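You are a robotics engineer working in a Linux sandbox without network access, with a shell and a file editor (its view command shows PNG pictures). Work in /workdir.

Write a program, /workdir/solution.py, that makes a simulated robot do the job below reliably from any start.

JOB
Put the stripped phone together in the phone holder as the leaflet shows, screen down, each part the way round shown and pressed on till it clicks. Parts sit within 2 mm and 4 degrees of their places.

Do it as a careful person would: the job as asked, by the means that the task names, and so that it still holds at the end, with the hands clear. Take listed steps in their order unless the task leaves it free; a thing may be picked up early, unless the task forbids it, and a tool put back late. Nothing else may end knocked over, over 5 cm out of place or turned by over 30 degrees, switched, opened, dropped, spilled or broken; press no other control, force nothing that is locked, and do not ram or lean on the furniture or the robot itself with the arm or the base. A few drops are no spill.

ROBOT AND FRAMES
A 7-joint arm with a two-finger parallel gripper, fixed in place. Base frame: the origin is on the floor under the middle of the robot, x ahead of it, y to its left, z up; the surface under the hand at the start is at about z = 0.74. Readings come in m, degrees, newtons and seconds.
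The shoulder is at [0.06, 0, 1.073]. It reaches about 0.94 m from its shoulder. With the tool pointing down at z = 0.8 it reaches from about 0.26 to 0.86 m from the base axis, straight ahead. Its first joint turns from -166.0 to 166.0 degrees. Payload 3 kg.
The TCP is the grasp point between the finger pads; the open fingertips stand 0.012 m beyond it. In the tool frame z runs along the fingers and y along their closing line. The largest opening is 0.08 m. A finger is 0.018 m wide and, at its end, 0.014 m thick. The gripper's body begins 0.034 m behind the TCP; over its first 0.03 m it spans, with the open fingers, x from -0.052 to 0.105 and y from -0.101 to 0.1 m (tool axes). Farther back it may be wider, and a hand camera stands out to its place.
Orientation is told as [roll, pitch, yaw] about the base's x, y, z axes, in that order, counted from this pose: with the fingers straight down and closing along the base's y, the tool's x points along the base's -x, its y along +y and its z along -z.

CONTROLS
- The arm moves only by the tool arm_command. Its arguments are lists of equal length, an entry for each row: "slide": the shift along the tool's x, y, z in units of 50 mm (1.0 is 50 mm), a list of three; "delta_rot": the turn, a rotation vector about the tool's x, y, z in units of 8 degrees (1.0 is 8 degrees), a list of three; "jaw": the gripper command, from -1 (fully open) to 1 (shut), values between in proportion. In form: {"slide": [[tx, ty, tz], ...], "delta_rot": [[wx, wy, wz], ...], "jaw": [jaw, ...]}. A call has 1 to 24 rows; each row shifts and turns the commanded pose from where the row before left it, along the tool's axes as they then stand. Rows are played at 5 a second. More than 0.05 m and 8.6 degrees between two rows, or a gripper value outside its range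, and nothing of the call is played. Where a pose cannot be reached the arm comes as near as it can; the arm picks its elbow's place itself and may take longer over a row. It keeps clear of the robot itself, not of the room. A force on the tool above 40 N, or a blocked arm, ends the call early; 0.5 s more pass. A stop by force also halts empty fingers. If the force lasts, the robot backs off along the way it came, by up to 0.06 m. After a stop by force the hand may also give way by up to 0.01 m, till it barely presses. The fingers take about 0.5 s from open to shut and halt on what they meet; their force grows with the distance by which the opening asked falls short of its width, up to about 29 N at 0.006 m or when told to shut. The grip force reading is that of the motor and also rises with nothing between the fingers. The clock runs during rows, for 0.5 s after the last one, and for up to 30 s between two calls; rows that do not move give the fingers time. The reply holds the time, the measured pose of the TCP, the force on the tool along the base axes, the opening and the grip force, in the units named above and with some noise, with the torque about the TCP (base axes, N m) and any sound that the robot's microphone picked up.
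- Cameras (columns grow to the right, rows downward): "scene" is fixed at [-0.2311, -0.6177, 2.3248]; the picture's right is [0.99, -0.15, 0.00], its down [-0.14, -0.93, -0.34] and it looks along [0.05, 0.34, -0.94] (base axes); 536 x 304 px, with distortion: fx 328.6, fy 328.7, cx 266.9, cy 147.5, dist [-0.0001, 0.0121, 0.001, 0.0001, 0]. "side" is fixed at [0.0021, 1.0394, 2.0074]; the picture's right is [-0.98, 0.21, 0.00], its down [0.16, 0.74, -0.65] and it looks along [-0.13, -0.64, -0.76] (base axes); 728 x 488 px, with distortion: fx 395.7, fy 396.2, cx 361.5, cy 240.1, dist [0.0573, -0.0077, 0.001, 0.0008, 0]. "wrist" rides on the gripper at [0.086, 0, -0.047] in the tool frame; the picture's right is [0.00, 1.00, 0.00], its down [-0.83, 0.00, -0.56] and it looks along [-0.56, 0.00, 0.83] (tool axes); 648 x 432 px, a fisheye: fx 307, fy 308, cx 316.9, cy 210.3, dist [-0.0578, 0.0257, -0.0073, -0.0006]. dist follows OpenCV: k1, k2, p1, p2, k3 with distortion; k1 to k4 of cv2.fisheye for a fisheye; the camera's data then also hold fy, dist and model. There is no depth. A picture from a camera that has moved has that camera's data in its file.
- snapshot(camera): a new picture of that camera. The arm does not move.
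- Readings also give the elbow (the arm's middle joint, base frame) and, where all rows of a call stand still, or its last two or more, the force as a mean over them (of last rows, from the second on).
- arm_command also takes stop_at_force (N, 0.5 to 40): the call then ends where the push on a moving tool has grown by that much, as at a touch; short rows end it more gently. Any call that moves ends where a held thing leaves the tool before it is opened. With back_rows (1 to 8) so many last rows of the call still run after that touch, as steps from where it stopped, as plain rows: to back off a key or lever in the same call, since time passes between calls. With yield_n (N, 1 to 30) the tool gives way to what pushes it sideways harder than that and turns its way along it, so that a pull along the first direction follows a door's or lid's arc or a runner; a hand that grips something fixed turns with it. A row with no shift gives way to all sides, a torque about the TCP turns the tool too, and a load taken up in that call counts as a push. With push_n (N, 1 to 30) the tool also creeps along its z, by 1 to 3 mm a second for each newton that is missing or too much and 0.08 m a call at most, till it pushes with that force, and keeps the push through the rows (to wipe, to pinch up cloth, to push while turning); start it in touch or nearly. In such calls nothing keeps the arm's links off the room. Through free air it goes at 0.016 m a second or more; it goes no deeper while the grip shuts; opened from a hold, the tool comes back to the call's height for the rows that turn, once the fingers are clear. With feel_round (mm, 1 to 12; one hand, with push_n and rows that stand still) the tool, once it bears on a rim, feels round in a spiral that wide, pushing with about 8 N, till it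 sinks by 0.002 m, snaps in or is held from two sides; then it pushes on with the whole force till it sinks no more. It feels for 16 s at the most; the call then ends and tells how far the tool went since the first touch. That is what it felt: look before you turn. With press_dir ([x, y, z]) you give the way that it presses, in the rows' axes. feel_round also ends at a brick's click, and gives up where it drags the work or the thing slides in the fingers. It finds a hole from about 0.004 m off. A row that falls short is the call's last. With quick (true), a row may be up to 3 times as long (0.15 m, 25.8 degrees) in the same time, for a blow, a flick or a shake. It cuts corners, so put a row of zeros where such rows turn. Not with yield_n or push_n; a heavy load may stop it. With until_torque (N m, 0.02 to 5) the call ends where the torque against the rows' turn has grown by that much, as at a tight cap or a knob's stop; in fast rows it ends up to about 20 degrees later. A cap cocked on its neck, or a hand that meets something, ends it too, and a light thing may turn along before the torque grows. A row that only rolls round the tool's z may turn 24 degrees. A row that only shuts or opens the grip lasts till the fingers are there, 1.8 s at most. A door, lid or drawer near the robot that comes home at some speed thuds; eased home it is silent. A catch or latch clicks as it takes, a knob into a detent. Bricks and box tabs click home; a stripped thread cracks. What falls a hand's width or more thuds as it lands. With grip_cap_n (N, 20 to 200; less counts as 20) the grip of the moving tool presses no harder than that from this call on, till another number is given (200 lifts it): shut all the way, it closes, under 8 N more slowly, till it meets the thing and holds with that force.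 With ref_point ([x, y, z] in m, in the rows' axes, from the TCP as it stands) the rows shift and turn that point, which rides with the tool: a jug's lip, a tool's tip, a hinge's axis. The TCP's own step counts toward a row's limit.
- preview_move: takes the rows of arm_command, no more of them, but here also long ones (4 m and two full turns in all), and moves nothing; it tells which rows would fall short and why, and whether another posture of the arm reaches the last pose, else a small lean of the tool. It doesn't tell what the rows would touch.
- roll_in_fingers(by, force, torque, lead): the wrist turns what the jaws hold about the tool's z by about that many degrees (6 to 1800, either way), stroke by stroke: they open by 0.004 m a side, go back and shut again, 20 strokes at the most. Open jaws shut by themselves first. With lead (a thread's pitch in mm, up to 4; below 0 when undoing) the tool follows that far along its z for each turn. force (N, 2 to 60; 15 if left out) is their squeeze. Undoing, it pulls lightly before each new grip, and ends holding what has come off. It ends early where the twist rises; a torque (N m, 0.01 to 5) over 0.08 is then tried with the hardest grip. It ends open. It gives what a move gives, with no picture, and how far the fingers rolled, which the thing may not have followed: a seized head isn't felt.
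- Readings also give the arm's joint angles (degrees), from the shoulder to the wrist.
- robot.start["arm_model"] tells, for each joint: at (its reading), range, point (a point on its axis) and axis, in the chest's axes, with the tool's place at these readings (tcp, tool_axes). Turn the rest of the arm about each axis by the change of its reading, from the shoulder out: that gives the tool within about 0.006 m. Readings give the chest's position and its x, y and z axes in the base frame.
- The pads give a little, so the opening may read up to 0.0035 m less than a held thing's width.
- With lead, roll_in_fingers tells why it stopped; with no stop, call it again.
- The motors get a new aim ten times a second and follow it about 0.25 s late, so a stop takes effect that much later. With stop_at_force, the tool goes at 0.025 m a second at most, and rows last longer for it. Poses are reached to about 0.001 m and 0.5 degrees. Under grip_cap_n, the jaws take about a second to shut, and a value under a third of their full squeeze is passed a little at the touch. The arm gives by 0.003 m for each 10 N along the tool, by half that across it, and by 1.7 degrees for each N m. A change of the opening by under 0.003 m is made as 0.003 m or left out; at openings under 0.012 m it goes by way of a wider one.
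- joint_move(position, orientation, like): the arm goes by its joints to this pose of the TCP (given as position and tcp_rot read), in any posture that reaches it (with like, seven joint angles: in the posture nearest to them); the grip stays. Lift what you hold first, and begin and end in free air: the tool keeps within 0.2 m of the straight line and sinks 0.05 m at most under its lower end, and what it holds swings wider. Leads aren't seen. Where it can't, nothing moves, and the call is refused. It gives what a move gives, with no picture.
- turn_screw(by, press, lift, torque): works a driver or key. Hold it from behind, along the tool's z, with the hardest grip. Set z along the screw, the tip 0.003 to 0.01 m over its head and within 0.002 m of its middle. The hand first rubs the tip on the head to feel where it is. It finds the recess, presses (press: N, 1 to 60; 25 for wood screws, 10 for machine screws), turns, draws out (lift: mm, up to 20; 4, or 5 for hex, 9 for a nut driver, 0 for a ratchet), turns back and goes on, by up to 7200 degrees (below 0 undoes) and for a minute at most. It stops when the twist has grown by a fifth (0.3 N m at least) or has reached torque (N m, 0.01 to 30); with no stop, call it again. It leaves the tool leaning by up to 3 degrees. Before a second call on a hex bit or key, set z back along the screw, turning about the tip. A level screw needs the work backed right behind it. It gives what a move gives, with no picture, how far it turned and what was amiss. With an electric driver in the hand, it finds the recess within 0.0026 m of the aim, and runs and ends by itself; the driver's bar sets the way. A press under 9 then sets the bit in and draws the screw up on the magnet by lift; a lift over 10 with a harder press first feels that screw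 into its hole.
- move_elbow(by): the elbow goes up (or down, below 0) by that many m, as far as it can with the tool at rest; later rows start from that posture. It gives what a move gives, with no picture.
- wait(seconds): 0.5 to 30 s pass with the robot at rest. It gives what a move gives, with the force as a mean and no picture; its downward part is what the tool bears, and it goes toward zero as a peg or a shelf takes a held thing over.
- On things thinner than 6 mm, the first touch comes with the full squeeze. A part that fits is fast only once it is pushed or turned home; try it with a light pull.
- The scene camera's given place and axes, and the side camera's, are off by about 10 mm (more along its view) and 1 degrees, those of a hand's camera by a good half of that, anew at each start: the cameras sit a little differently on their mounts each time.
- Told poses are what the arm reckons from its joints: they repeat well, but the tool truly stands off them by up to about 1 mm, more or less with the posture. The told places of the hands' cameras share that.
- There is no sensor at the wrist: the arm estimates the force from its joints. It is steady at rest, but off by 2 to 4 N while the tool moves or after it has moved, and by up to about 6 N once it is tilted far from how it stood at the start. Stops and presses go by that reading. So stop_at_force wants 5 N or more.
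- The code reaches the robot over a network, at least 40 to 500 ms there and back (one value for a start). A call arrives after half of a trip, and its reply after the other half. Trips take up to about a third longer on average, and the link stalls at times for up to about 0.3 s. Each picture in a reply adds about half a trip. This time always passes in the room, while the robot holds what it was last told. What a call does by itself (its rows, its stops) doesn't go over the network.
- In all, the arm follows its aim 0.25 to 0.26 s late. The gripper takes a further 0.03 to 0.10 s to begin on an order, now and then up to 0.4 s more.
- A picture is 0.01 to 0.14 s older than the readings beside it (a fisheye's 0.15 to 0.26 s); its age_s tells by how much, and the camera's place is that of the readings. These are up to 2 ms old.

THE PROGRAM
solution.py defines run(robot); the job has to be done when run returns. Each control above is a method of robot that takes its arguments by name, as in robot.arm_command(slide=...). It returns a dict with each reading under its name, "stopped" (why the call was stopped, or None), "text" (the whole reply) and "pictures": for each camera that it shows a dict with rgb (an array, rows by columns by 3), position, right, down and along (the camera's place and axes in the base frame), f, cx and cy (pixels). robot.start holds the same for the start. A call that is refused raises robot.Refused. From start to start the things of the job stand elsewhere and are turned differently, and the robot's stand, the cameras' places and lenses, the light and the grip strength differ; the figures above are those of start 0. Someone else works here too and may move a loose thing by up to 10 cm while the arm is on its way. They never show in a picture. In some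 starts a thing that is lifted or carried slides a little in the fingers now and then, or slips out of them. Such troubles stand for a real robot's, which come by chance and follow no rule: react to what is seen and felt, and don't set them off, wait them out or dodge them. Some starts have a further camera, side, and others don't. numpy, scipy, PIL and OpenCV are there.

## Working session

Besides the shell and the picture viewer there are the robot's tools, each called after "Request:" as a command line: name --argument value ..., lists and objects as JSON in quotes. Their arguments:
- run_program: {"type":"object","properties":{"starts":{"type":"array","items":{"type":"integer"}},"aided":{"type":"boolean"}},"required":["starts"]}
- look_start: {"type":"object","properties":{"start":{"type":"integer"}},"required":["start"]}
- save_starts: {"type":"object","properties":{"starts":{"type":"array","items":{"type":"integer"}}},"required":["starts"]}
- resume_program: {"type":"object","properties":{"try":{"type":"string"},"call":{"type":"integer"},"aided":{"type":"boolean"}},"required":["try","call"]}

Start 0 reads:
t: 0.0
position: [0.5221, -0.1067, 1.0765]
tcp_rot: [0.0, 0.0, 0.0]
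force: [0.0, 0.0, 0.0]
moment: [0.0, 0.0, 0.0]
grip_width: 0.08
grip_force: 0.0
joint angles: [2.3, -13.1, -14.5, 132.0, -3.8, 60.8, -10.0]
elbow: [0.067, -0.0202, 1.399]
chest position: [-0.0, -0.0002, 1.073]
chest axes: [[1.0, -0.0002, 0.0], [0.0002, 1.0, 0.0], [0.0, 0.0, 1.0]]
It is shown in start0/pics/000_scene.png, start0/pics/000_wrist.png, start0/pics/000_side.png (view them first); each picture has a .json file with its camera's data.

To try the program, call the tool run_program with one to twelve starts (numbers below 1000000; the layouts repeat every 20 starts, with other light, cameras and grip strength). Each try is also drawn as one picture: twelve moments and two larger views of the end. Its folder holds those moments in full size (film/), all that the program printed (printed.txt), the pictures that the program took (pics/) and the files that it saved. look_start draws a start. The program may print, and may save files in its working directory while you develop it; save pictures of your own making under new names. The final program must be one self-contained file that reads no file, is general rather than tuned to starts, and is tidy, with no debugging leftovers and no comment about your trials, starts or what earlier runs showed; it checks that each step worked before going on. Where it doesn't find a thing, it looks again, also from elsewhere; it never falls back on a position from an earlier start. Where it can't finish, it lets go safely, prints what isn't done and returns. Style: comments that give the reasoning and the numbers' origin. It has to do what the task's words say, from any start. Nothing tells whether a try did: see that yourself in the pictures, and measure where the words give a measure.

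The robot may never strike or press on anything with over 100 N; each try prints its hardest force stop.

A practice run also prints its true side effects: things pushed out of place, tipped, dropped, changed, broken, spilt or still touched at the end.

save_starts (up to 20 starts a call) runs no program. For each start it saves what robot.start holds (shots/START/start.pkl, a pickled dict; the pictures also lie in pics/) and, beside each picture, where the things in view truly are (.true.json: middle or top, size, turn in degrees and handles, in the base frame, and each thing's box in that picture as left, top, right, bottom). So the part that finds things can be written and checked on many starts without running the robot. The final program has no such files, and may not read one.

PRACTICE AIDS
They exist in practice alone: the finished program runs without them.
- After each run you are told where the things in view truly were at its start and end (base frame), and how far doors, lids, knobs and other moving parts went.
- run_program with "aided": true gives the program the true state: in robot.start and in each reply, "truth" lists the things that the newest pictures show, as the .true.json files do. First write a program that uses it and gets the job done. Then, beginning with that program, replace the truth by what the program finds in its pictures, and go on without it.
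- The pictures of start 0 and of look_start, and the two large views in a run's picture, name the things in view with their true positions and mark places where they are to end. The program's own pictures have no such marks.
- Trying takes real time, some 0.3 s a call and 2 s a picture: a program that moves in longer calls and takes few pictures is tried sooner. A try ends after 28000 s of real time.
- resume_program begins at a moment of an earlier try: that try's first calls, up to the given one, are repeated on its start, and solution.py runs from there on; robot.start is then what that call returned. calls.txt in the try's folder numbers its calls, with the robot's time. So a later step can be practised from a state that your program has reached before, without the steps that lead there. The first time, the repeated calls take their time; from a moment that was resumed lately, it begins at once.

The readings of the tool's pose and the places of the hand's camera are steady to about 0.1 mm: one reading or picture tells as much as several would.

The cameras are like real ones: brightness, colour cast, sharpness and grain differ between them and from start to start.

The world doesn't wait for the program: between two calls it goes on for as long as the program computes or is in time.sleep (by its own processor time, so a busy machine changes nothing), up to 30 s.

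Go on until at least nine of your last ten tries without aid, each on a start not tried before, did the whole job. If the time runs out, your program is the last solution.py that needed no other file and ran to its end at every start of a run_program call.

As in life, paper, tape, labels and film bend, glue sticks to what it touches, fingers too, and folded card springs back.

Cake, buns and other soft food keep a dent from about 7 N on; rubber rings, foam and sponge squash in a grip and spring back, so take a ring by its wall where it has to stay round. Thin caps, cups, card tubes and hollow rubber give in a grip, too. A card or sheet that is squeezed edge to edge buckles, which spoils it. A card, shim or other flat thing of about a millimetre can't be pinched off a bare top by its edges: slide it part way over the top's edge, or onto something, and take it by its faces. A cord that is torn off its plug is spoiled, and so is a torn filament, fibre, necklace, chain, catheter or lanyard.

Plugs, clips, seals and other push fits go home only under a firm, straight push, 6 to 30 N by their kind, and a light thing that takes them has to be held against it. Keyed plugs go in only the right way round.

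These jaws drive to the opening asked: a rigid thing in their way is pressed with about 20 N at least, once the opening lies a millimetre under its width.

```bash
cd /workdir; ls -laR . | head -50; cat start0/pics/*.json; nproc; python3 -c "import cv2, scipy, numpy; print(cv2.__version__, scipy.__version__, numpy.__version__)"
```

```text
.:
total 16
drwxr-xr-x  4 agent agent 4096 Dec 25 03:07 .
drwxr-xr-x 22 root  root  4096 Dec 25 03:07 ..
drwxr-xr-x  2 agent agent 4096 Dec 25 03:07 pics
drwxr-xr-x  3 agent agent 4096 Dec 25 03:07 start0

./pics:
total 8
drwxr-xr-x 2 agent agent 4096 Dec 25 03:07 .
drwxr-xr-x 4 agent agent 4096 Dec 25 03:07 ..

./start0:
total 12
drwxr-xr-x 3 agent agent 4096 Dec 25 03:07 .
drwxr-xr-x 4 agent agent 4096 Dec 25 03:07 ..
drwxr-xr-x 2 agent agent 4096 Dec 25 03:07 pics

./start0/pics:
total 1300
drwxr-xr-x 2 agent agent   4096 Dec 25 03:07 .
drwxr-xr-x 3 agent agent   4096 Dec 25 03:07 ..
-rw-r--r-- 1 agent agent    275 Jan  1  1970 000_scene.json
-rw-r--r-- 1 agent agent 282140 Jan  1  1970 000_scene.png
-rw-r--r-- 1 agent agent    275 Jan  1  1970 000_side.json
-rw-r--r-- 1 agent agent 544667 Jan  1  1970 000_side.png
-rw-r--r-- 1 agent agent    274 Jan  1  1970 000_wrist.json
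-rw-r--r-- 1 agent agent 480432 Jan  1  1970 000_wrist.png
{"position": [-0.2311, -0.6177, 2.3248], "right": [0.9887, -0.1497, 0.0], "down": [-0.1407, -0.9294, -0.3413], "along": [0.0511, 0.3374, -0.94], "f": 328.6, "cx": 266.9, "cy": 147.5, "fy": 328.7, "dist": [-0.0001, 0.0121, 0.001, 0.0001, 0], "model": "radial", "age_s": 0.106}{"position": [0.0021, 1.0394, 2.0074], "right": [-0.9786, 0.2057, 0.0], "down": [0.1558, 0.7413, -0.6528], "along": [-0.1343, -0.6388, -0.7575], "f": 395.7, "cx": 361.5, "cy": 240.1, "fy": 396.2, "dist": [0.0573, -0.0077, 0.001, 0.0008, 0], "model": "radial", "age_s": 0.079}{"position": [0.4368, -0.1069, 1.1239], "right": [0.0007, 1.0, -0.002], "down": [0.8269, 0.0006, 0.5623], "along": [0.5623, -0.0021, -0.8269], "f": 307.0, "cx": 316.9, "cy": 210.3, "fy": 308.0, "dist": [-0.0578, 0.0257, -0.0073, -0.0006], "model": "fisheye", "age_s": 0.226}2
4.12.0 1.16.1 2.3.5
```

View /workdir/start0/pics/000_scene.png

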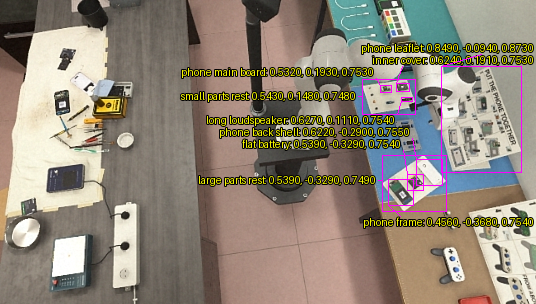

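View /workdir/start0/pics/000_wrist.png

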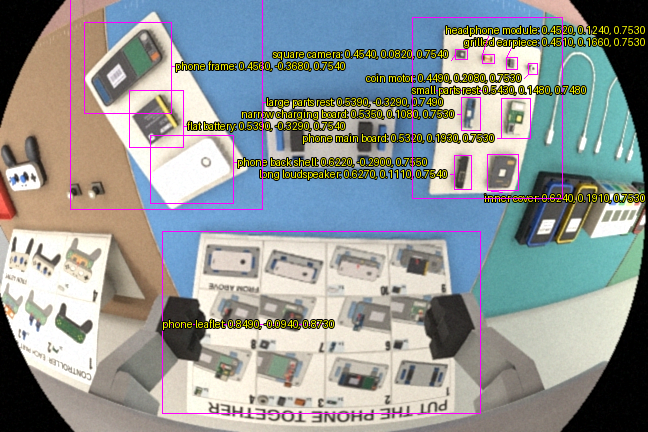

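View /workdir/start0/pics/000_side.png

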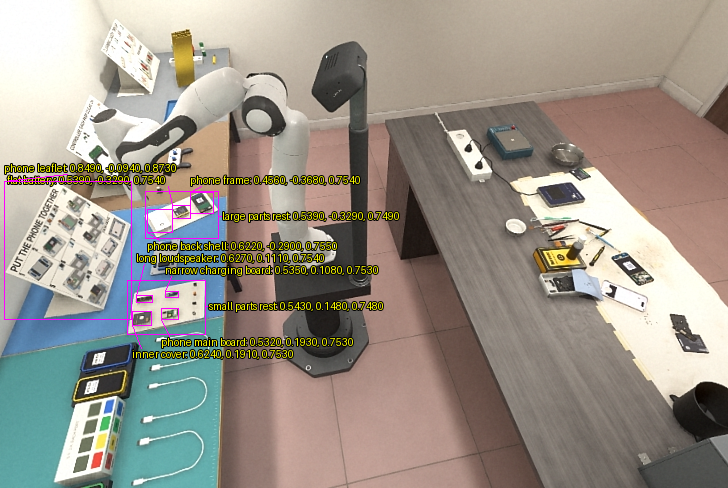

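Request:
save_starts --starts '[0,1,2,3,4,5,6,7,8,9,10,11,12,13,14,15,16,17,18,19]'

```text
shots/0: start.pkl, pics/000_scene.true.json, pics/000_wrist.true.json, pics/000_side.true.json
shots/1: start.pkl, pics/000_scene.true.json, pics/000_wrist.true.json, pics/000_side.true.json
shots/2: start.pkl, pics/000_scene.true.json, pics/000_wrist.true.json, pics/000_side.true.json
shots/3: start.pkl, pics/000_scene.true.json, pics/000_wrist.true.json, pics/000_side.true.json
shots/4: start.pkl, pics/000_scene.true.json, pics/000_wrist.true.json, pics/000_side.true.json
shots/5: start.pkl, pics/000_scene.true.json, pics/000_wrist.true.json, pics/000_side.true.json
shots/6: start.pkl, pics/000_scene.true.json, pics/000_wrist.true.json, pics/000_side.true.json
shots/7: start.pkl, pics/000_scene.true.json, pics/000_wrist.true.json, pics/000_side.true.json
shots/8: start.pkl, pics/000_scene.true.json, pics/000_wrist.true.json, pics/000_side.true.json
shots/9: start.pkl, pics/000_scene.true.json, pics/000_wrist.true.json, pics/000_side.true.json
shots/10: start.pkl, pics/000_scene.true.json, pics/000_wrist.true.json, pics/000_side.true.json
shots/11: start.pkl, pics/000_scene.true.json, pics/000_wrist.true.json, pics/000_side.true.json
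shots/12: start.pkl, pics/000_scene.true.json, pics/000_wrist.true.json, pics/000_side.true.json
shots/13: start.pkl, pics/000_scene.true.json, pics/000_wrist.true.json, pics/000_side.true.json
shots/14: start.pkl, pics/000_scene.true.json, pics/000_wrist.true.json, pics/000_side.true.json
shots/15: start.pkl, pics/000_scene.true.json, pics/000_wrist.true.json, pics/000_side.true.json
shots/16: start.pkl, pics/000_scene.true.json, pics/000_wrist.true.json, pics/000_side.true.json
shots/17: start.pkl, pics/000_scene.true.json, pics/000_wrist.true.json, pics/000_side.true.json
shots/18: start.pkl, pics/000_scene.true.json, pics/000_wrist.true.json, pics/000_side.true.json
shots/19: start.pkl, pics/000_scene.true.json, pics/000_wrist.true.json, pics/000_side.true.json
```

```bash
cd /workdir; ls -R shots | head -40; cat shots/0/pics/*wrist*.true.json
```

```text
shots:
0
1
10
11
12
13
14
15
16
17
18
19
2
3
4
5
6
7
8
9

shots/0:
pics
start.pkl

shots/0/pics:
000_scene.json
000_scene.png
000_scene.true.json
000_side.json
000_side.png
000_side.true.json
000_wrist.json
000_wrist.png
000_wrist.true.json

shots/1:
pics
start.pkl
{"time_s": 0.0, "things": [{"name": "phone frame", "centre": [0.456, -0.368, 0.754], "size": [0.123, 0.057, 0.006], "yaw": -65.0, "tilt": 0, "foot_top_z": [0.751, 0.757], "box": [84, 22, 171, 113]}, {"name": "coin motor", "centre": [0.449, 0.208, 0.753], "size": [0.011, 0.011, 0.004], "yaw": -88.0, "tilt": 0, "foot_top_z": [0.751, 0.755], "box": [528, 63, 537, 74]}, {"name": "grilled earpiece", "centre": [0.451, 0.166, 0.753], "size": [0.008, 0.013, 0.004], "yaw": -88.0, "tilt": 0, "foot_top_z": [0.751, 0.755], "box": [506, 57, 517, 69]}, {"name": "headphone module", "centre": [0.452, 0.124, 0.753], "size": [0.012, 0.008, 0.004], "yaw": -88.0, "tilt": 0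, "foot_top_z": [0.751, 0.755], "box": [482, 54, 494, 63]}, {"name": "phone main board", "centre": [0.532, 0.193, 0.753], "size": [0.03, 0.053, 0.003], "yaw": -88.0, "tilt": 0, "foot_top_z": [0.751, 0.754], "box": [501, 98, 530, 138]}, {"name": "square camera", "centre": [0.454, 0.082, 0.754], "size": [0.011, 0.011, 0.006], "yaw": -88.0, "tilt": 0, "foot_top_z": [0.751, 0.757], "box": [455, 49, 467, 59]}, {"name": "narrow charging board", "centre": [0.535, 0.108, 0.753], "size": [0.013, 0.044, 0.004], "yaw": -88.0, "tilt": 0, "foot_top_z": [0.751, 0.755], "box": [461, 97, 480, 130]}, {"name": "inner cover", "centre": [0.624, 0.191, 0.753], "size": [0.045, 0.056, 0.004], "yaw": -88.0, "tilt": 0, "foot_top_z": [0.751, 0.755], "box": [487, 154, 518, 190]}, {"name": "long loudspeaker", "centre": [0.627, 0.111, 0.754], "size": [0.015, 0.053, 0.006], "yaw": -88.0, "tilt": 0, "foot_top_z": [0.751, 0.757], "box": [454, 155, 471, 189]}, {"name": "flat battery", "centre": [0.539, -0.329, 0.754], "size": [0.057, 0.053, 0.005], "yaw": -65.0, "tilt": 0, "foot_top_z": [0.751, 0.756], "box": [129, 90, 183, 147]}, {"name": "phone back shell", "centre": [0.622, -0.29, 0.755], "size": [0.126, 0.06, 0.008], "yaw": -65.0, "tilt": 0, "foot_top_z": [0.751, 0.759], "box": [150, 135, 233, 203]}, {"name": "large parts rest", "centre": [0.539, -0.329, 0.749], "size": [0.16, 0.27, 0.018], "yaw": -65.0, "tilt": 0, "foot_top_z": [0.74, 0.758], "box": [70, -8, 262, 209]}, {"name": "phone leaflet", "centre": [0.849, -0.094, 0.873], "size": [0.42, 0.193, 0.265], "yaw": -93.0, "tilt": 0, "foot_top_z": [0.74, 1.005], "box": [162, 231, 480, 413]}, {"name": "small parts rest", "centre": [0.543, 0.148, 0.748], "size": [0.17, 0.25, 0.015], "yaw": -88.0, "tilt": 0, "foot_top_z": [0.74, 0.755], "box": [412, 17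, 562, 198]}]}
```

```bash
cd /workdir; cat > /tmp/a.py <<'E'
import pickle, json, numpy as np, cv2
s=pickle.load(open('shots/0/start.pkl','rb'))
for k,v in s.items():
    if k=='pictures':
        for c,p in v.items(): print(c,{a:(b if a!='rgb' else b.shape) for a,b in p.items()})
    else: print(k,v)
names=set()
for i in range(20):
    T={}
    for c in ['scene','wrist','side']:
        try:
            for t in json.load(open(f'shots/{i}/pics/000_{c}.true.json'))['things']: T[t['name']]=t
        except Exception as e: print(e)
    s=pickle.load(open(f'shots/{i}/start.pkl','rb'))
    print(i,s['position'],s['tcp_rot'],s.get('chest position'), list(s['pictures']))
    for n,t in sorted(T.items()): print('   ',n,t['centre'],t['size'],t['yaw'],t['foot_top_z'])
E
python3 /tmp/a.py | head -150
```

```text
stopped None
text t: 0.0
position: [0.5221, -0.1067, 1.0765]
tcp_rot: [0.0, 0.0, 0.0]
force: [0.0, 0.0, 0.0]
moment: [0.0, 0.0, 0.0]
grip_width: 0.08
grip_force: 0.0
joint angles: [2.3, -13.1, -14.5, 132.0, -3.8, 60.8, -10.0]
elbow: [0.067, -0.0202, 1.399]
chest position: [-0.0, -0.0002, 1.073]
chest axes: [[1.0, -0.0002, 0.0], [0.0002, 1.0, 0.0], [0.0, 0.0, 1.0]]
t 0.0
position [0.5221, -0.1067, 1.0765]
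tcp_rot [0.0, 0.0, 0.0]
force [0.0, 0.0, 0.0]
moment [0.0, 0.0, 0.0]
grip_width 0.08
grip_force 0.0
joint angles [2.3, -13.1, -14.5, 132.0, -3.8, 60.8, -10.0]
elbow [0.067, -0.0202, 1.399]
chest position [-0.0, -0.0002, 1.073]
chest axes [[1.0, -0.0002, 0.0], [0.0002, 1.0, 0.0], [0.0, 0.0, 1.0]]
scene {'position': array([-0.2311, -0.6177,  2.3248]), 'right': array([ 0.9887, -0.1497,  0.    ]), 'down': array([-0.1407, -0.9294, -0.3413]), 'along': array([ 0.0511,  0.3374, -0.94  ]), 'f': 328.6, 'cx': 266.9, 'cy': 147.5, 'fy': 328.7, 'dist': array([-0.0001,  0.0121,  0.001 ,  0.0001,  0.    ]), 'model': 'radial', 'age_s': 0.106, 'rgb': (304, 536, 3)}
wrist {'position': array([ 0.4368, -0.1069,  1.1239]), 'right': array([ 7.e-04,  1.e+00, -2.e-03]), 'down': array([8.269e-01, 6.000e-04, 5.623e-01]), 'along': array([ 0.5623, -0.0021, -0.8269]), 'f': 307.0, 'cx': 316.9, 'cy': 210.3, 'fy': 308.0, 'dist': array([-0.0578,  0.0257, -0.0073, -0.0006]), 'model': 'fisheye', 'age_s': 0.226, 'rgb': (432, 648, 3)}
side {'position': array([0.0021, 1.0394, 2.0074]), 'right': array([-0.9786,  0.2057,  0.    ]), 'down': array([ 0.1558,  0.7413, -0.6528]), 'along': array([-0.1343, -0.6388, -0.7575]), 'f': 395.7, 'cx': 361.5, 'cy': 240.1, 'fy': 396.2, 'dist': array([ 0.0573, -0.0077,  0.001 ,  0.0008,  0.    ]), 'model': 'radial', 'age_s': 0.079, 'rgb': (488, 728, 3)}
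arm_model {'at': [2.29, -13.1, -14.52, 131.95, -3.78, 60.81, -10.03], 'range': [[-164.0, 164.0], [-99.0, 99.0], [-164.0, 164.0], [6.0, 174.0], [-164.0, 164.0], [-33.0, 179.0], [-209.0, 119.0]], 'point': [[0.06, 0.0, 0.0], [0.06, 0.0, 0.0], [-0.0116, -0.0029, 0.3078], [0.067, -0.0204, 0.3259], [0.4356, -0.0912, 0.2104], [0.4356, -0.0912, 0.2104], [0.5223, -0.1066, 0.1034]], 'axis': [[0.0, 0.0, 1.0], [-0.0399, 0.9992, 0.0], [-0.2265, -0.0091, 0.974], [0.2053, 0.9771, 0.0568], [0.8595, -0.1522, -0.4879], [0.174, 0.9848, -0.0008], [-0.0003, -0.0007, -1.0]], 'slides': [False, False, False, False, False, False, False], 'tcp': [0.5222, -0.1066, 0.0034], 'tool_axes': [[-1.0, -0.0003, 0.0004], [-0.0003, 1.0, -0.0007], [-0.0003, -0.0007, -1.0]]}
0 [0.5221, -0.1067, 1.0765] [0.0, 0.0, 0.0] [-0.0, -0.0002, 1.073] ['scene', 'wrist', 'side']
    coin motor [0.449, 0.208, 0.753] [0.011, 0.011, 0.004] -88.0 [0.751, 0.755]
    flat battery [0.539, -0.329, 0.754] [0.057, 0.053, 0.005] -65.0 [0.751, 0.756]
    grilled earpiece [0.451, 0.166, 0.753] [0.008, 0.013, 0.004] -88.0 [0.751, 0.755]
    headphone module [0.452, 0.124, 0.753] [0.012, 0.008, 0.004] -88.0 [0.751, 0.755]
    inner cover [0.624, 0.191, 0.753] [0.045, 0.056, 0.004] -88.0 [0.751, 0.755]
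    large parts rest [0.539, -0.329, 0.749] [0.16, 0.27, 0.018] -65.0 [0.74, 0.758]
    long loudspeaker [0.627, 0.111, 0.754] [0.015, 0.053, 0.006] -88.0 [0.751, 0.757]
    narrow charging board [0.535, 0.108, 0.753] [0.013, 0.044, 0.004] -88.0 [0.751, 0.755]
    phone back shell [0.622, -0.29, 0.755] [0.126, 0.06, 0.008] -65.0 [0.751, 0.759]
    phone frame [0.456, -0.368, 0.754] [0.123, 0.057, 0.006] -65.0 [0.751, 0.757]
    phone leaflet [0.849, -0.094, 0.873] [0.42, 0.193, 0.265] -93.0 [0.74, 1.005]
    phone main board [0.532, 0.193, 0.753] [0.03, 0.053, 0.003] -88.0 [0.751, 0.754]
    small parts rest [0.543, 0.148, 0.748] [0.17, 0.25, 0.015] -88.0 [0.74, 0.755]
    square camera [0.454, 0.082, 0.754] [0.011, 0.011, 0.006] -88.0 [0.751, 0.757]
1 [0.0334, 0.3909, 1.0586] [0.0, 0.0, 0.1] [0.0, 0.0002, 1.073] ['scene', 'wrist', 'side']Traceback (most recent call last):
  File "/tmp/a.py", line 16, in <module>
    for n,t in sorted(T.items()): print('   ',n,t['centre'],t['size'],t['yaw'],t['foot_top_z'])
                                                            ~^^^^^^^^
KeyError: 'size'
```

```bash
cd /workdir; mkdir -p v; cat > /tmp/b.py <<'E'
import pickle, json, numpy as np, cv2
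for g in range(0,20,6):
    ims=[]
    for i in range(g,g+6):
        if i<20: im=cv2.imread(f'shots/{i}/pics/000_wrist.png'); cv2.putText(im,str(i),(5,25),0,1,(0,255,0),2)
        else: im=np.zeros((432,648,3),np.uint8)
        ims.append(cv2.resize(im,(648,432)))
    cv2.imwrite(f'v/w{g}.png',np.vstack([np.hstack(ims[:3]),np.hstack(ims[3:])]))
E
python3 /tmp/b.py
```

```text
(no output)
```

View /workdir/v/w0.png

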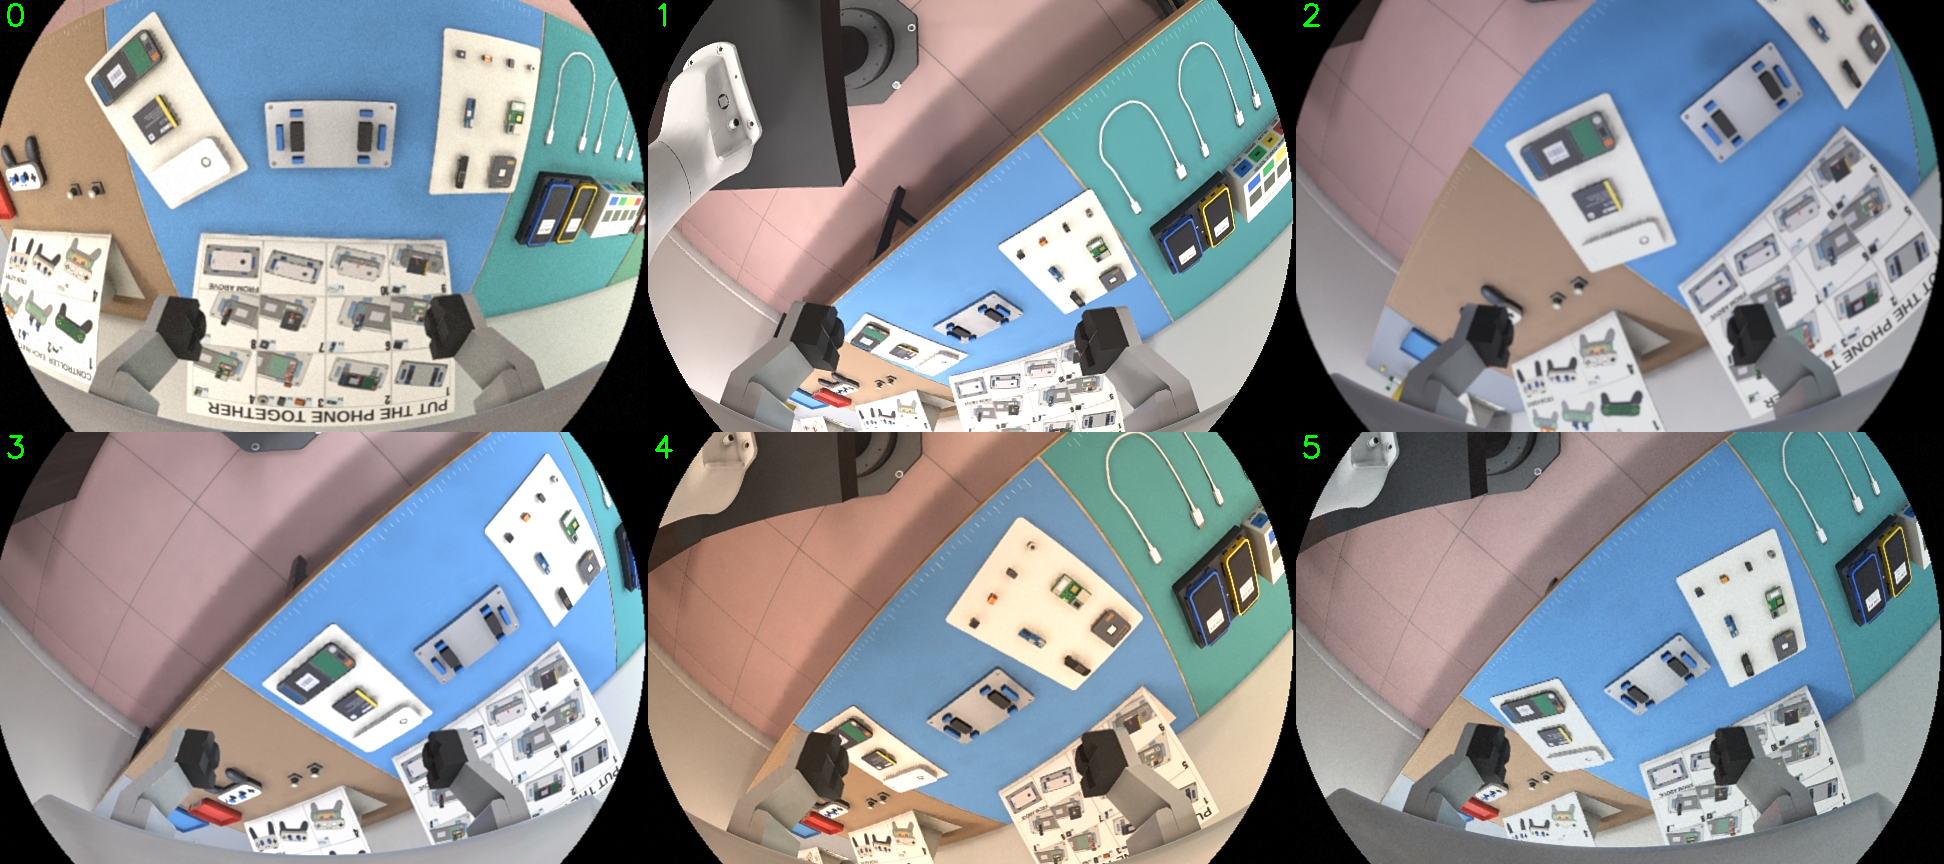

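```bash
cd /workdir; cat > /tmp/a.py <<'E'
import pickle, json, numpy as np, cv2
for i in range(20):
    T={}
    for c in ['scene','wrist','side']:
        try:
            for t in json.load(open(f'shots/{i}/pics/000_{c}.true.json'))['things']:
                if 'size' in t or t['name'] not in T: T[t['name']]=t
        except Exception as e: print(e)
    s=pickle.load(open(f'shots/{i}/start.pkl','rb'))
    print(i,s['position'],s['tcp_rot'],s['joint angles'], list(s['pictures']), [s['pictures'][c]['rgb'].shape for c in s['pictures']], s['pictures']['wrist']['f'], s['pictures']['scene']['position'])
    for n,t in sorted(T.items()):
        if i in (1,2) or 'rest' in n or 'leaf' in n or 'holder' in n: print('   ',{k:v for k,v in t.items() if k!='box'})
E
python3 /tmp/a.py
```

```text
0 [0.5221, -0.1067, 1.0765] [0.0, 0.0, 0.0] [2.3, -13.1, -14.5, 132.0, -3.8, 60.8, -10.0] ['scene', 'wrist', 'side'] [(304, 536, 3), (432, 648, 3), (488, 728, 3)] 307.0 [-0.2311 -0.6177  2.3248]
    {'name': 'large parts rest', 'centre': [0.539, -0.329, 0.749], 'size': [0.16, 0.27, 0.018], 'yaw': -65.0, 'tilt': 0, 'foot_top_z': [0.74, 0.758]}
    {'name': 'phone leaflet', 'centre': [0.849, -0.094, 0.873], 'size': [0.42, 0.193, 0.265], 'yaw': -93.0, 'tilt': 0, 'foot_top_z': [0.74, 1.005]}
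    {'name': 'small parts rest', 'centre': [0.543, 0.148, 0.748], 'size': [0.17, 0.25, 0.015], 'yaw': -88.0, 'tilt': 0, 'foot_top_z': [0.74, 0.755]}
1 [0.0334, 0.3909, 1.0586] [0.0, 0.0, 0.1] [64.9, -29.9, 27.2, 147.2, 15.2, 60.8, 81.3] ['scene', 'wrist', 'side'] [(304, 536, 3), (432, 648, 3), (488, 728, 3)] 307.0 [ 0.4396 -0.8643  2.0943]
    {'name': 'charging lead', 'centre': [0.084, 0.628, 0.742], 'corners': [[0.176, 0.65, 0.744], [0.105, 0.721, 0.744], [0.024, 0.618, 0.742], [0.073, 0.571, 0.742]], 'top_z': 0.744}
    {'name': 'coin motor', 'centre': [0.199, 0.578, 0.753], 'size': [0.011, 0.011, 0.004], 'yaw': -50.0, 'tilt': 0, 'foot_top_z': [0.751, 0.755]}
    {'name': 'flat battery', 'centre': [0.607, 0.25, 0.754], 'size': [0.057, 0.053, 0.005], 'yaw': -36.0, 'tilt': 0, 'foot_top_z': [0.751, 0.756]}
    {'name': 'headphone module', 'centre': [0.253, 0.513, 0.753], 'size': [0.012, 0.008, 0.004], 'yaw': -50.0, 'tilt': 0, 'foot_top_z': [0.751, 0.755]}
    {'name': 'inner cover', 'centre': [0.347, 0.672, 0.753], 'size': [0.045, 0.056, 0.004], 'yaw': -50.0, 'tilt': 0, 'foot_top_z': [0.751, 0.755]}
    {'name': 'long loudspeaker', 'centre': [0.398, 0.61, 0.754], 'size': [0.015, 0.053, 0.006], 'yaw': -50.0, 'tilt': 0, 'foot_top_z': [0.751, 0.757]}
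    {'name': 'narrow charging board', 'centre': [0.328, 0.551, 0.753], 'size': [0.013, 0.044, 0.004], 'yaw': -50.0, 'tilt': 0, 'foot_top_z': [0.751, 0.755]}
    {'name': 'phone back shell', 'centre': [0.662, 0.324, 0.755], 'size': [0.126, 0.06, 0.008], 'yaw': -36.0, 'tilt': 0, 'foot_top_z': [0.751, 0.759]}
    {'name': 'phone frame', 'centre': [0.553, 0.176, 0.754], 'size': [0.123, 0.057, 0.006], 'yaw': -36.0, 'tilt': 0, 'foot_top_z': [0.751, 0.757]}
    {'name': 'phone main board', 'centre': [0.273, 0.617, 0.753], 'size': [0.03, 0.053, 0.003], 'yaw': -50.0, 'tilt': 0, 'foot_top_z': [0.751, 0.754]}
    {'name': 'small plug', 'centre': [0.189, 0.663, 0.744], 'size': [0.012, 0.008, 0.04], 'yaw': -45.0, 'tilt': 90, 'foot_top_z': [0.74, 0.748]}
2 [0.4378, 0.2087, 1.0763] [0.0, 0.0, 0.0] [27.0, -20.2, 1.8, 139.3, 0.7, 60.9, 28.3] ['scene', 'wrist', 'side'] [(304, 536, 3), (432, 648, 3), (488, 728, 3)] 307.0 [-0.6815  0.232   2.3289]
    {'name': 'coin motor', 'centre': [0.171, 0.481, 0.753], 'size': [0.011, 0.011, 0.004], 'yaw': -35.0, 'tilt': 0, 'foot_top_z': [0.751, 0.755]}
    {'name': 'flat battery', 'centre': [0.587, 0.183, 0.754], 'size': [0.057, 0.053, 0.005], 'yaw': -65.0, 'tilt': 0, 'foot_top_z': [0.751, 0.756]}
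    {'name': 'grilled earpiece', 'centre': [0.206, 0.457, 0.753], 'size': [0.008, 0.013, 0.004], 'yaw': -35.0, 'tilt': 0, 'foot_top_z': [0.751, 0.755]}
    {'name': 'headphone module', 'centre': [0.241, 0.434, 0.753], 'size': [0.012, 0.008, 0.004], 'yaw': -35.0, 'tilt': 0, 'foot_top_z': [0.751, 0.755]}
    {'name': 'inner cover', 'centre': [0.289, 0.612, 0.753], 'size': [0.045, 0.056, 0.004], 'yaw': -35.0, 'tilt': 0, 'foot_top_z': [0.751, 0.755]}
    {'name': 'large parts rest', 'centre': [0.587, 0.183, 0.749], 'size': [0.16, 0.27, 0.018], 'yaw': -65.0, 'tilt': 0, 'foot_top_z': [0.74, 0.758]}
    {'name': 'long loudspeaker', 'centre': [0.355, 0.566, 0.754], 'size': [0.015, 0.053, 0.006], 'yaw': -35.0, 'tilt': 0, 'foot_top_z': [0.751, 0.757]}
    {'name': 'narrow charging board', 'centre': [0.303, 0.49, 0.753], 'size': [0.013, 0.044, 0.004], 'yaw': -35.0, 'tilt': 0, 'foot_top_z': [0.751, 0.755]}
    {'name': 'phone back shell', 'centre': [0.67, 0.222, 0.755], 'size': [0.126, 0.06, 0.008], 'yaw': -65.0, 'tilt': 0, 'foot_top_z': [0.751, 0.759]}
    {'name': 'phone frame', 'centre': [0.503, 0.145, 0.754], 'size': [0.123, 0.057, 0.006], 'yaw': -65.0, 'tilt': 0, 'foot_top_z': [0.751, 0.757]}
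    {'name': 'phone main board', 'centre': [0.233, 0.538, 0.753], 'size': [0.03, 0.053, 0.003], 'yaw': -35.0, 'tilt': 0, 'foot_top_z': [0.751, 0.754]}
    {'name': 'square camera', 'centre': [0.275, 0.41, 0.754], 'size': [0.011, 0.011, 0.006], 'yaw': -35.0, 'tilt': 0, 'foot_top_z': [0.751, 0.757]}
3 [0.3601, 0.1513, 1.0487] [0.0, 0.0, 0.1] [26.1, -37.4, 0.7, 157.1, 0.4, 60.3, 26.3] ['scene', 'wrist', 'side'] [(304, 536, 3), (432, 648, 3), (488, 728, 3)] 307.0 [-0.8747  0.8539  1.8201]
    {'name': 'large parts rest', 'centre': [0.634, 0.211, 0.749], 'size': [0.16, 0.27, 0.018], 'yaw': -44.0, 'tilt': 0, 'foot_top_z': [0.74, 0.758]}
4 [0.2081, 0.361, 1.0535] [0.0, 0.0, 0.1] [66.4, -26.6, 1.2, 148.4, 0.7, 58.2, 67.1] ['scene', 'wrist', 'side'] [(304, 536, 3), (432, 648, 3), (488, 728, 3)] 307.0 [ 1.0324 -0.6387  1.8208]
    {'name': 'small parts rest', 'centre': [0.33, 0.486, 0.748], 'size': [0.17, 0.25, 0.015], 'yaw': -33.0, 'tilt': 0, 'foot_top_z': [0.74, 0.755]}
5 [0.2166, 0.4092, 1.0812] [0.0, 0.0, 0.0] [68.1, -19.4, 0.9, 137.8, 0.4, 61.6, 68.7] ['scene', 'wrist', 'side'] [(304, 536, 3), (432, 648, 3), (488, 728, 3)] 307.0 [ 0.5724 -0.7041  2.1191]
    {'name': 'small parts rest', 'centre': [0.345, 0.638, 0.748], 'size': [0.17, 0.25, 0.015], 'yaw': -57.0, 'tilt': 0, 'foot_top_z': [0.74, 0.755]}
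6 [0.2543, 0.4016, 1.0538] [0.1, 0.0, 0.0] [63.6, -16.3, 0.6, 139.1, 0.2, 57.1, 64.0] ['scene', 'wrist', 'side'] [(304, 536, 3), (432, 648, 3), (488, 728, 3)] 307.0 [ 0.5254 -0.9306  1.9459]
    {'name': 'small parts rest', 'centre': [0.271, 0.507, 0.748], 'size': [0.17, 0.25, 0.015], 'yaw': -52.0, 'tilt': 0, 'foot_top_z': [0.74, 0.755]}
7 [0.4889, 0.2244, 1.0711] [0.0, 0.0, 0.0] [25.5, -10.7, 2.0, 130.8, 0.5, 60.0, 27.3] ['scene', 'wrist', 'side'] [(304, 536, 3), (432, 648, 3), (488, 728, 3)] 307.0 [-0.9573  0.4199  2.1233]
    {'name': 'large parts rest', 'centre': [0.639, 0.188, 0.749], 'size': [0.16, 0.27, 0.018], 'yaw': -47.0, 'tilt': 0, 'foot_top_z': [0.74, 0.758]}
8 [0.4944, -0.0451, 1.0857] [0.0, 0.0, 0.1] [-3.7, -19.8, -2.1, 137.5, -0.8, 62.4, -5.3] ['scene', 'wrist', 'side'] [(304, 536, 3), (432, 648, 3), (488, 728, 3)] 307.0 [-0.6249  0.5299  2.1563]
    {'name': 'large parts rest', 'centre': [0.618, 0.073, 0.749], 'size': [0.16, 0.27, 0.018], 'yaw': -56.0, 'tilt': 0, 'foot_top_z': [0.74, 0.758]}
9 [0.0221, 0.4025, 1.0776] [0.0, 0.1, -0.1] [61.0, -29.9, 31.4, 143.1, 16.9, 64.0, 81.3] ['scene', 'wrist', 'side'] [(304, 536, 3), (432, 648, 3), (488, 728, 3)] 307.0 [ 0.7073 -0.9743  1.8402]
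10 [0.437, 0.0768, 1.0584] [0.0, 0.0, 0.1] [10.6, -28.0, 0.9, 148.8, 0.5, 59.2, 11.1] ['scene', 'wrist', 'side'] [(304, 536, 3), (432, 648, 3), (488, 728, 3)] 307.0 [-1.0788  0.4186  1.9514]
    {'name': 'large parts rest', 'centre': [0.692, 0.221, 0.749], 'size': [0.16, 0.27, 0.018], 'yaw': -32.0, 'tilt': 0, 'foot_top_z': [0.74, 0.758]}
11 [0.0158, 0.4556, 1.0042] [0.0, 0.0, 0.0] [45.1, -15.9, 49.8, 140.5, 15.7, 50.9, 83.8] ['scene', 'wrist', 'side'] [(304, 536, 3), (432, 648, 3), (488, 728, 3)] 307.0 [ 0.5438 -0.6239  2.0772]
    {'name': 'small parts rest', 'centre': [0.224, 0.53, 0.748], 'size': [0.17, 0.25, 0.015], 'yaw': -32.0, 'tilt': 0, 'foot_top_z': [0.74, 0.755]}
12 [0.307, 0.4559, 0.9826] [0.1, 0.1, -0.1] [60.4, 1.5, 1.1, 130.8, 0.1, 47.7, 61.5] ['scene', 'wrist', 'side'] [(304, 536, 3), (432, 648, 3), (488, 728, 3)] 307.0 [ 0.3527 -0.3759  2.3329]
    {'name': 'small parts rest', 'centre': [0.296, 0.495, 0.748], 'size': [0.17, 0.25, 0.015], 'yaw': -37.0, 'tilt': 0, 'foot_top_z': [0.74, 0.755]}
13 [0.3596, 0.4158, 1.0322] [0.0, 0.0, 0.1] [54.1, -3.5, 0.1, 128.7, 0.0, 54.8, 54.2] ['scene', 'wrist', 'side'] [(304, 536, 3), (432, 648, 3), (488, 728, 3)] 307.0 [-1.5382  0.809   1.9802]
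    {'name': 'large parts rest', 'centre': [0.579, 0.383, 0.749], 'size': [0.16, 0.27, 0.018], 'yaw': -68.0, 'tilt': 0, 'foot_top_z': [0.74, 0.758]}
    {'name': 'small parts rest', 'centre': [0.291, 0.722, 0.748], 'size': [0.17, 0.25, 0.015], 'yaw': -48.0, 'tilt': 0, 'foot_top_z': [0.74, 0.755]}
14 [0.4239, 0.237, 1.0771] [0.1, -0.1, 0.0] [31.0, -19.9, 2.0, 138.9, 0.8, 60.9, 32.5] ['scene', 'wrist', 'side'] [(304, 536, 3), (432, 648, 3), (488, 728, 3)] 307.0 [-0.884   0.471   2.0909]
    {'name': 'large parts rest', 'centre': [0.69, 0.188, 0.749], 'size': [0.16, 0.27, 0.018], 'yaw': -39.0, 'tilt': 0, 'foot_top_z': [0.74, 0.758]}
    {'name': 'small parts rest', 'centre': [0.335, 0.471, 0.748], 'size': [0.17, 0.25, 0.015], 'yaw': -53.0, 'tilt': 0, 'foot_top_z': [0.74, 0.755]}
15 [0.4578, 0.1656, 1.0303] [0.0, 0.0, 0.0] [22.5, -17.3, 0.1, 143.8, 0.0, 53.5, 22.6] ['scene', 'wrist', 'side'] [(304, 536, 3), (432, 648, 3), (488, 728, 3)] 307.0 [-1.1022  0.5027  2.0853]
    {'name': 'large parts rest', 'centre': [0.474, 0.255, 0.749], 'size': [0.16, 0.27, 0.018], 'yaw': -63.0, 'tilt': 0, 'foot_top_z': [0.74, 0.758]}
16 [0.308, 0.4673, 1.0802] [-0.1, -0.1, 0.1] [61.7, -3.5, 0.4, 121.3, -0.1, 62.2, 62.0] ['scene', 'wrist', 'side'] [(304, 536, 3), (432, 648, 3), (488, 728, 3)] 307.0 [ 0.0116 -1.1039  2.0149]
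    {'name': 'small parts rest', 'centre': [0.28, 0.607, 0.748], 'size': [0.17, 0.25, 0.015], 'yaw': -53.0, 'tilt': 0, 'foot_top_z': [0.74, 0.755]}
17 [0.4695, 0.282, 1.0174] [0.0, 0.0, 0.1] [34.5, -4.9, 0.0, 132.7, 0.0, 52.1, 34.5] ['scene', 'wrist', 'side'] [(304, 536, 3), (432, 648, 3), (488, 728, 3)] 307.0 [-0.6804  0.3411  2.334 ]
    {'name': 'large parts rest', 'centre': [0.575, 0.387, 0.749], 'size': [0.16, 0.27, 0.018], 'yaw': -71.0, 'tilt': 0, 'foot_top_z': [0.74, 0.758]}
18 [0.0294, 0.5278, 1.0353] [0.1, 0.1, 0.0] [91.4, -1.0, 1.9, 125.4, 0.1, 55.6, 93.2] ['scene', 'wrist', 'side'] [(304, 536, 3), (432, 648, 3), (488, 728, 3)] 307.0 [-1.0499  1.3807  1.8752]
    {'name': 'small parts rest', 'centre': [0.311, 0.609, 0.748], 'size': [0.17, 0.25, 0.015], 'yaw': -39.0, 'tilt': 0, 'foot_top_z': [0.74, 0.755]}
19 [0.4187, -0.0164, 1.0188] [0.0, -0.1, 0.1] [-1.6, -30.1, -1.0, 156.6, -0.7, 53.4, -2.2] ['scene', 'wrist', 'side'] [(304, 536, 3), (432, 648, 3), (488, 728, 3)] 307.0 [-0.3313  0.5063  2.3338]
```

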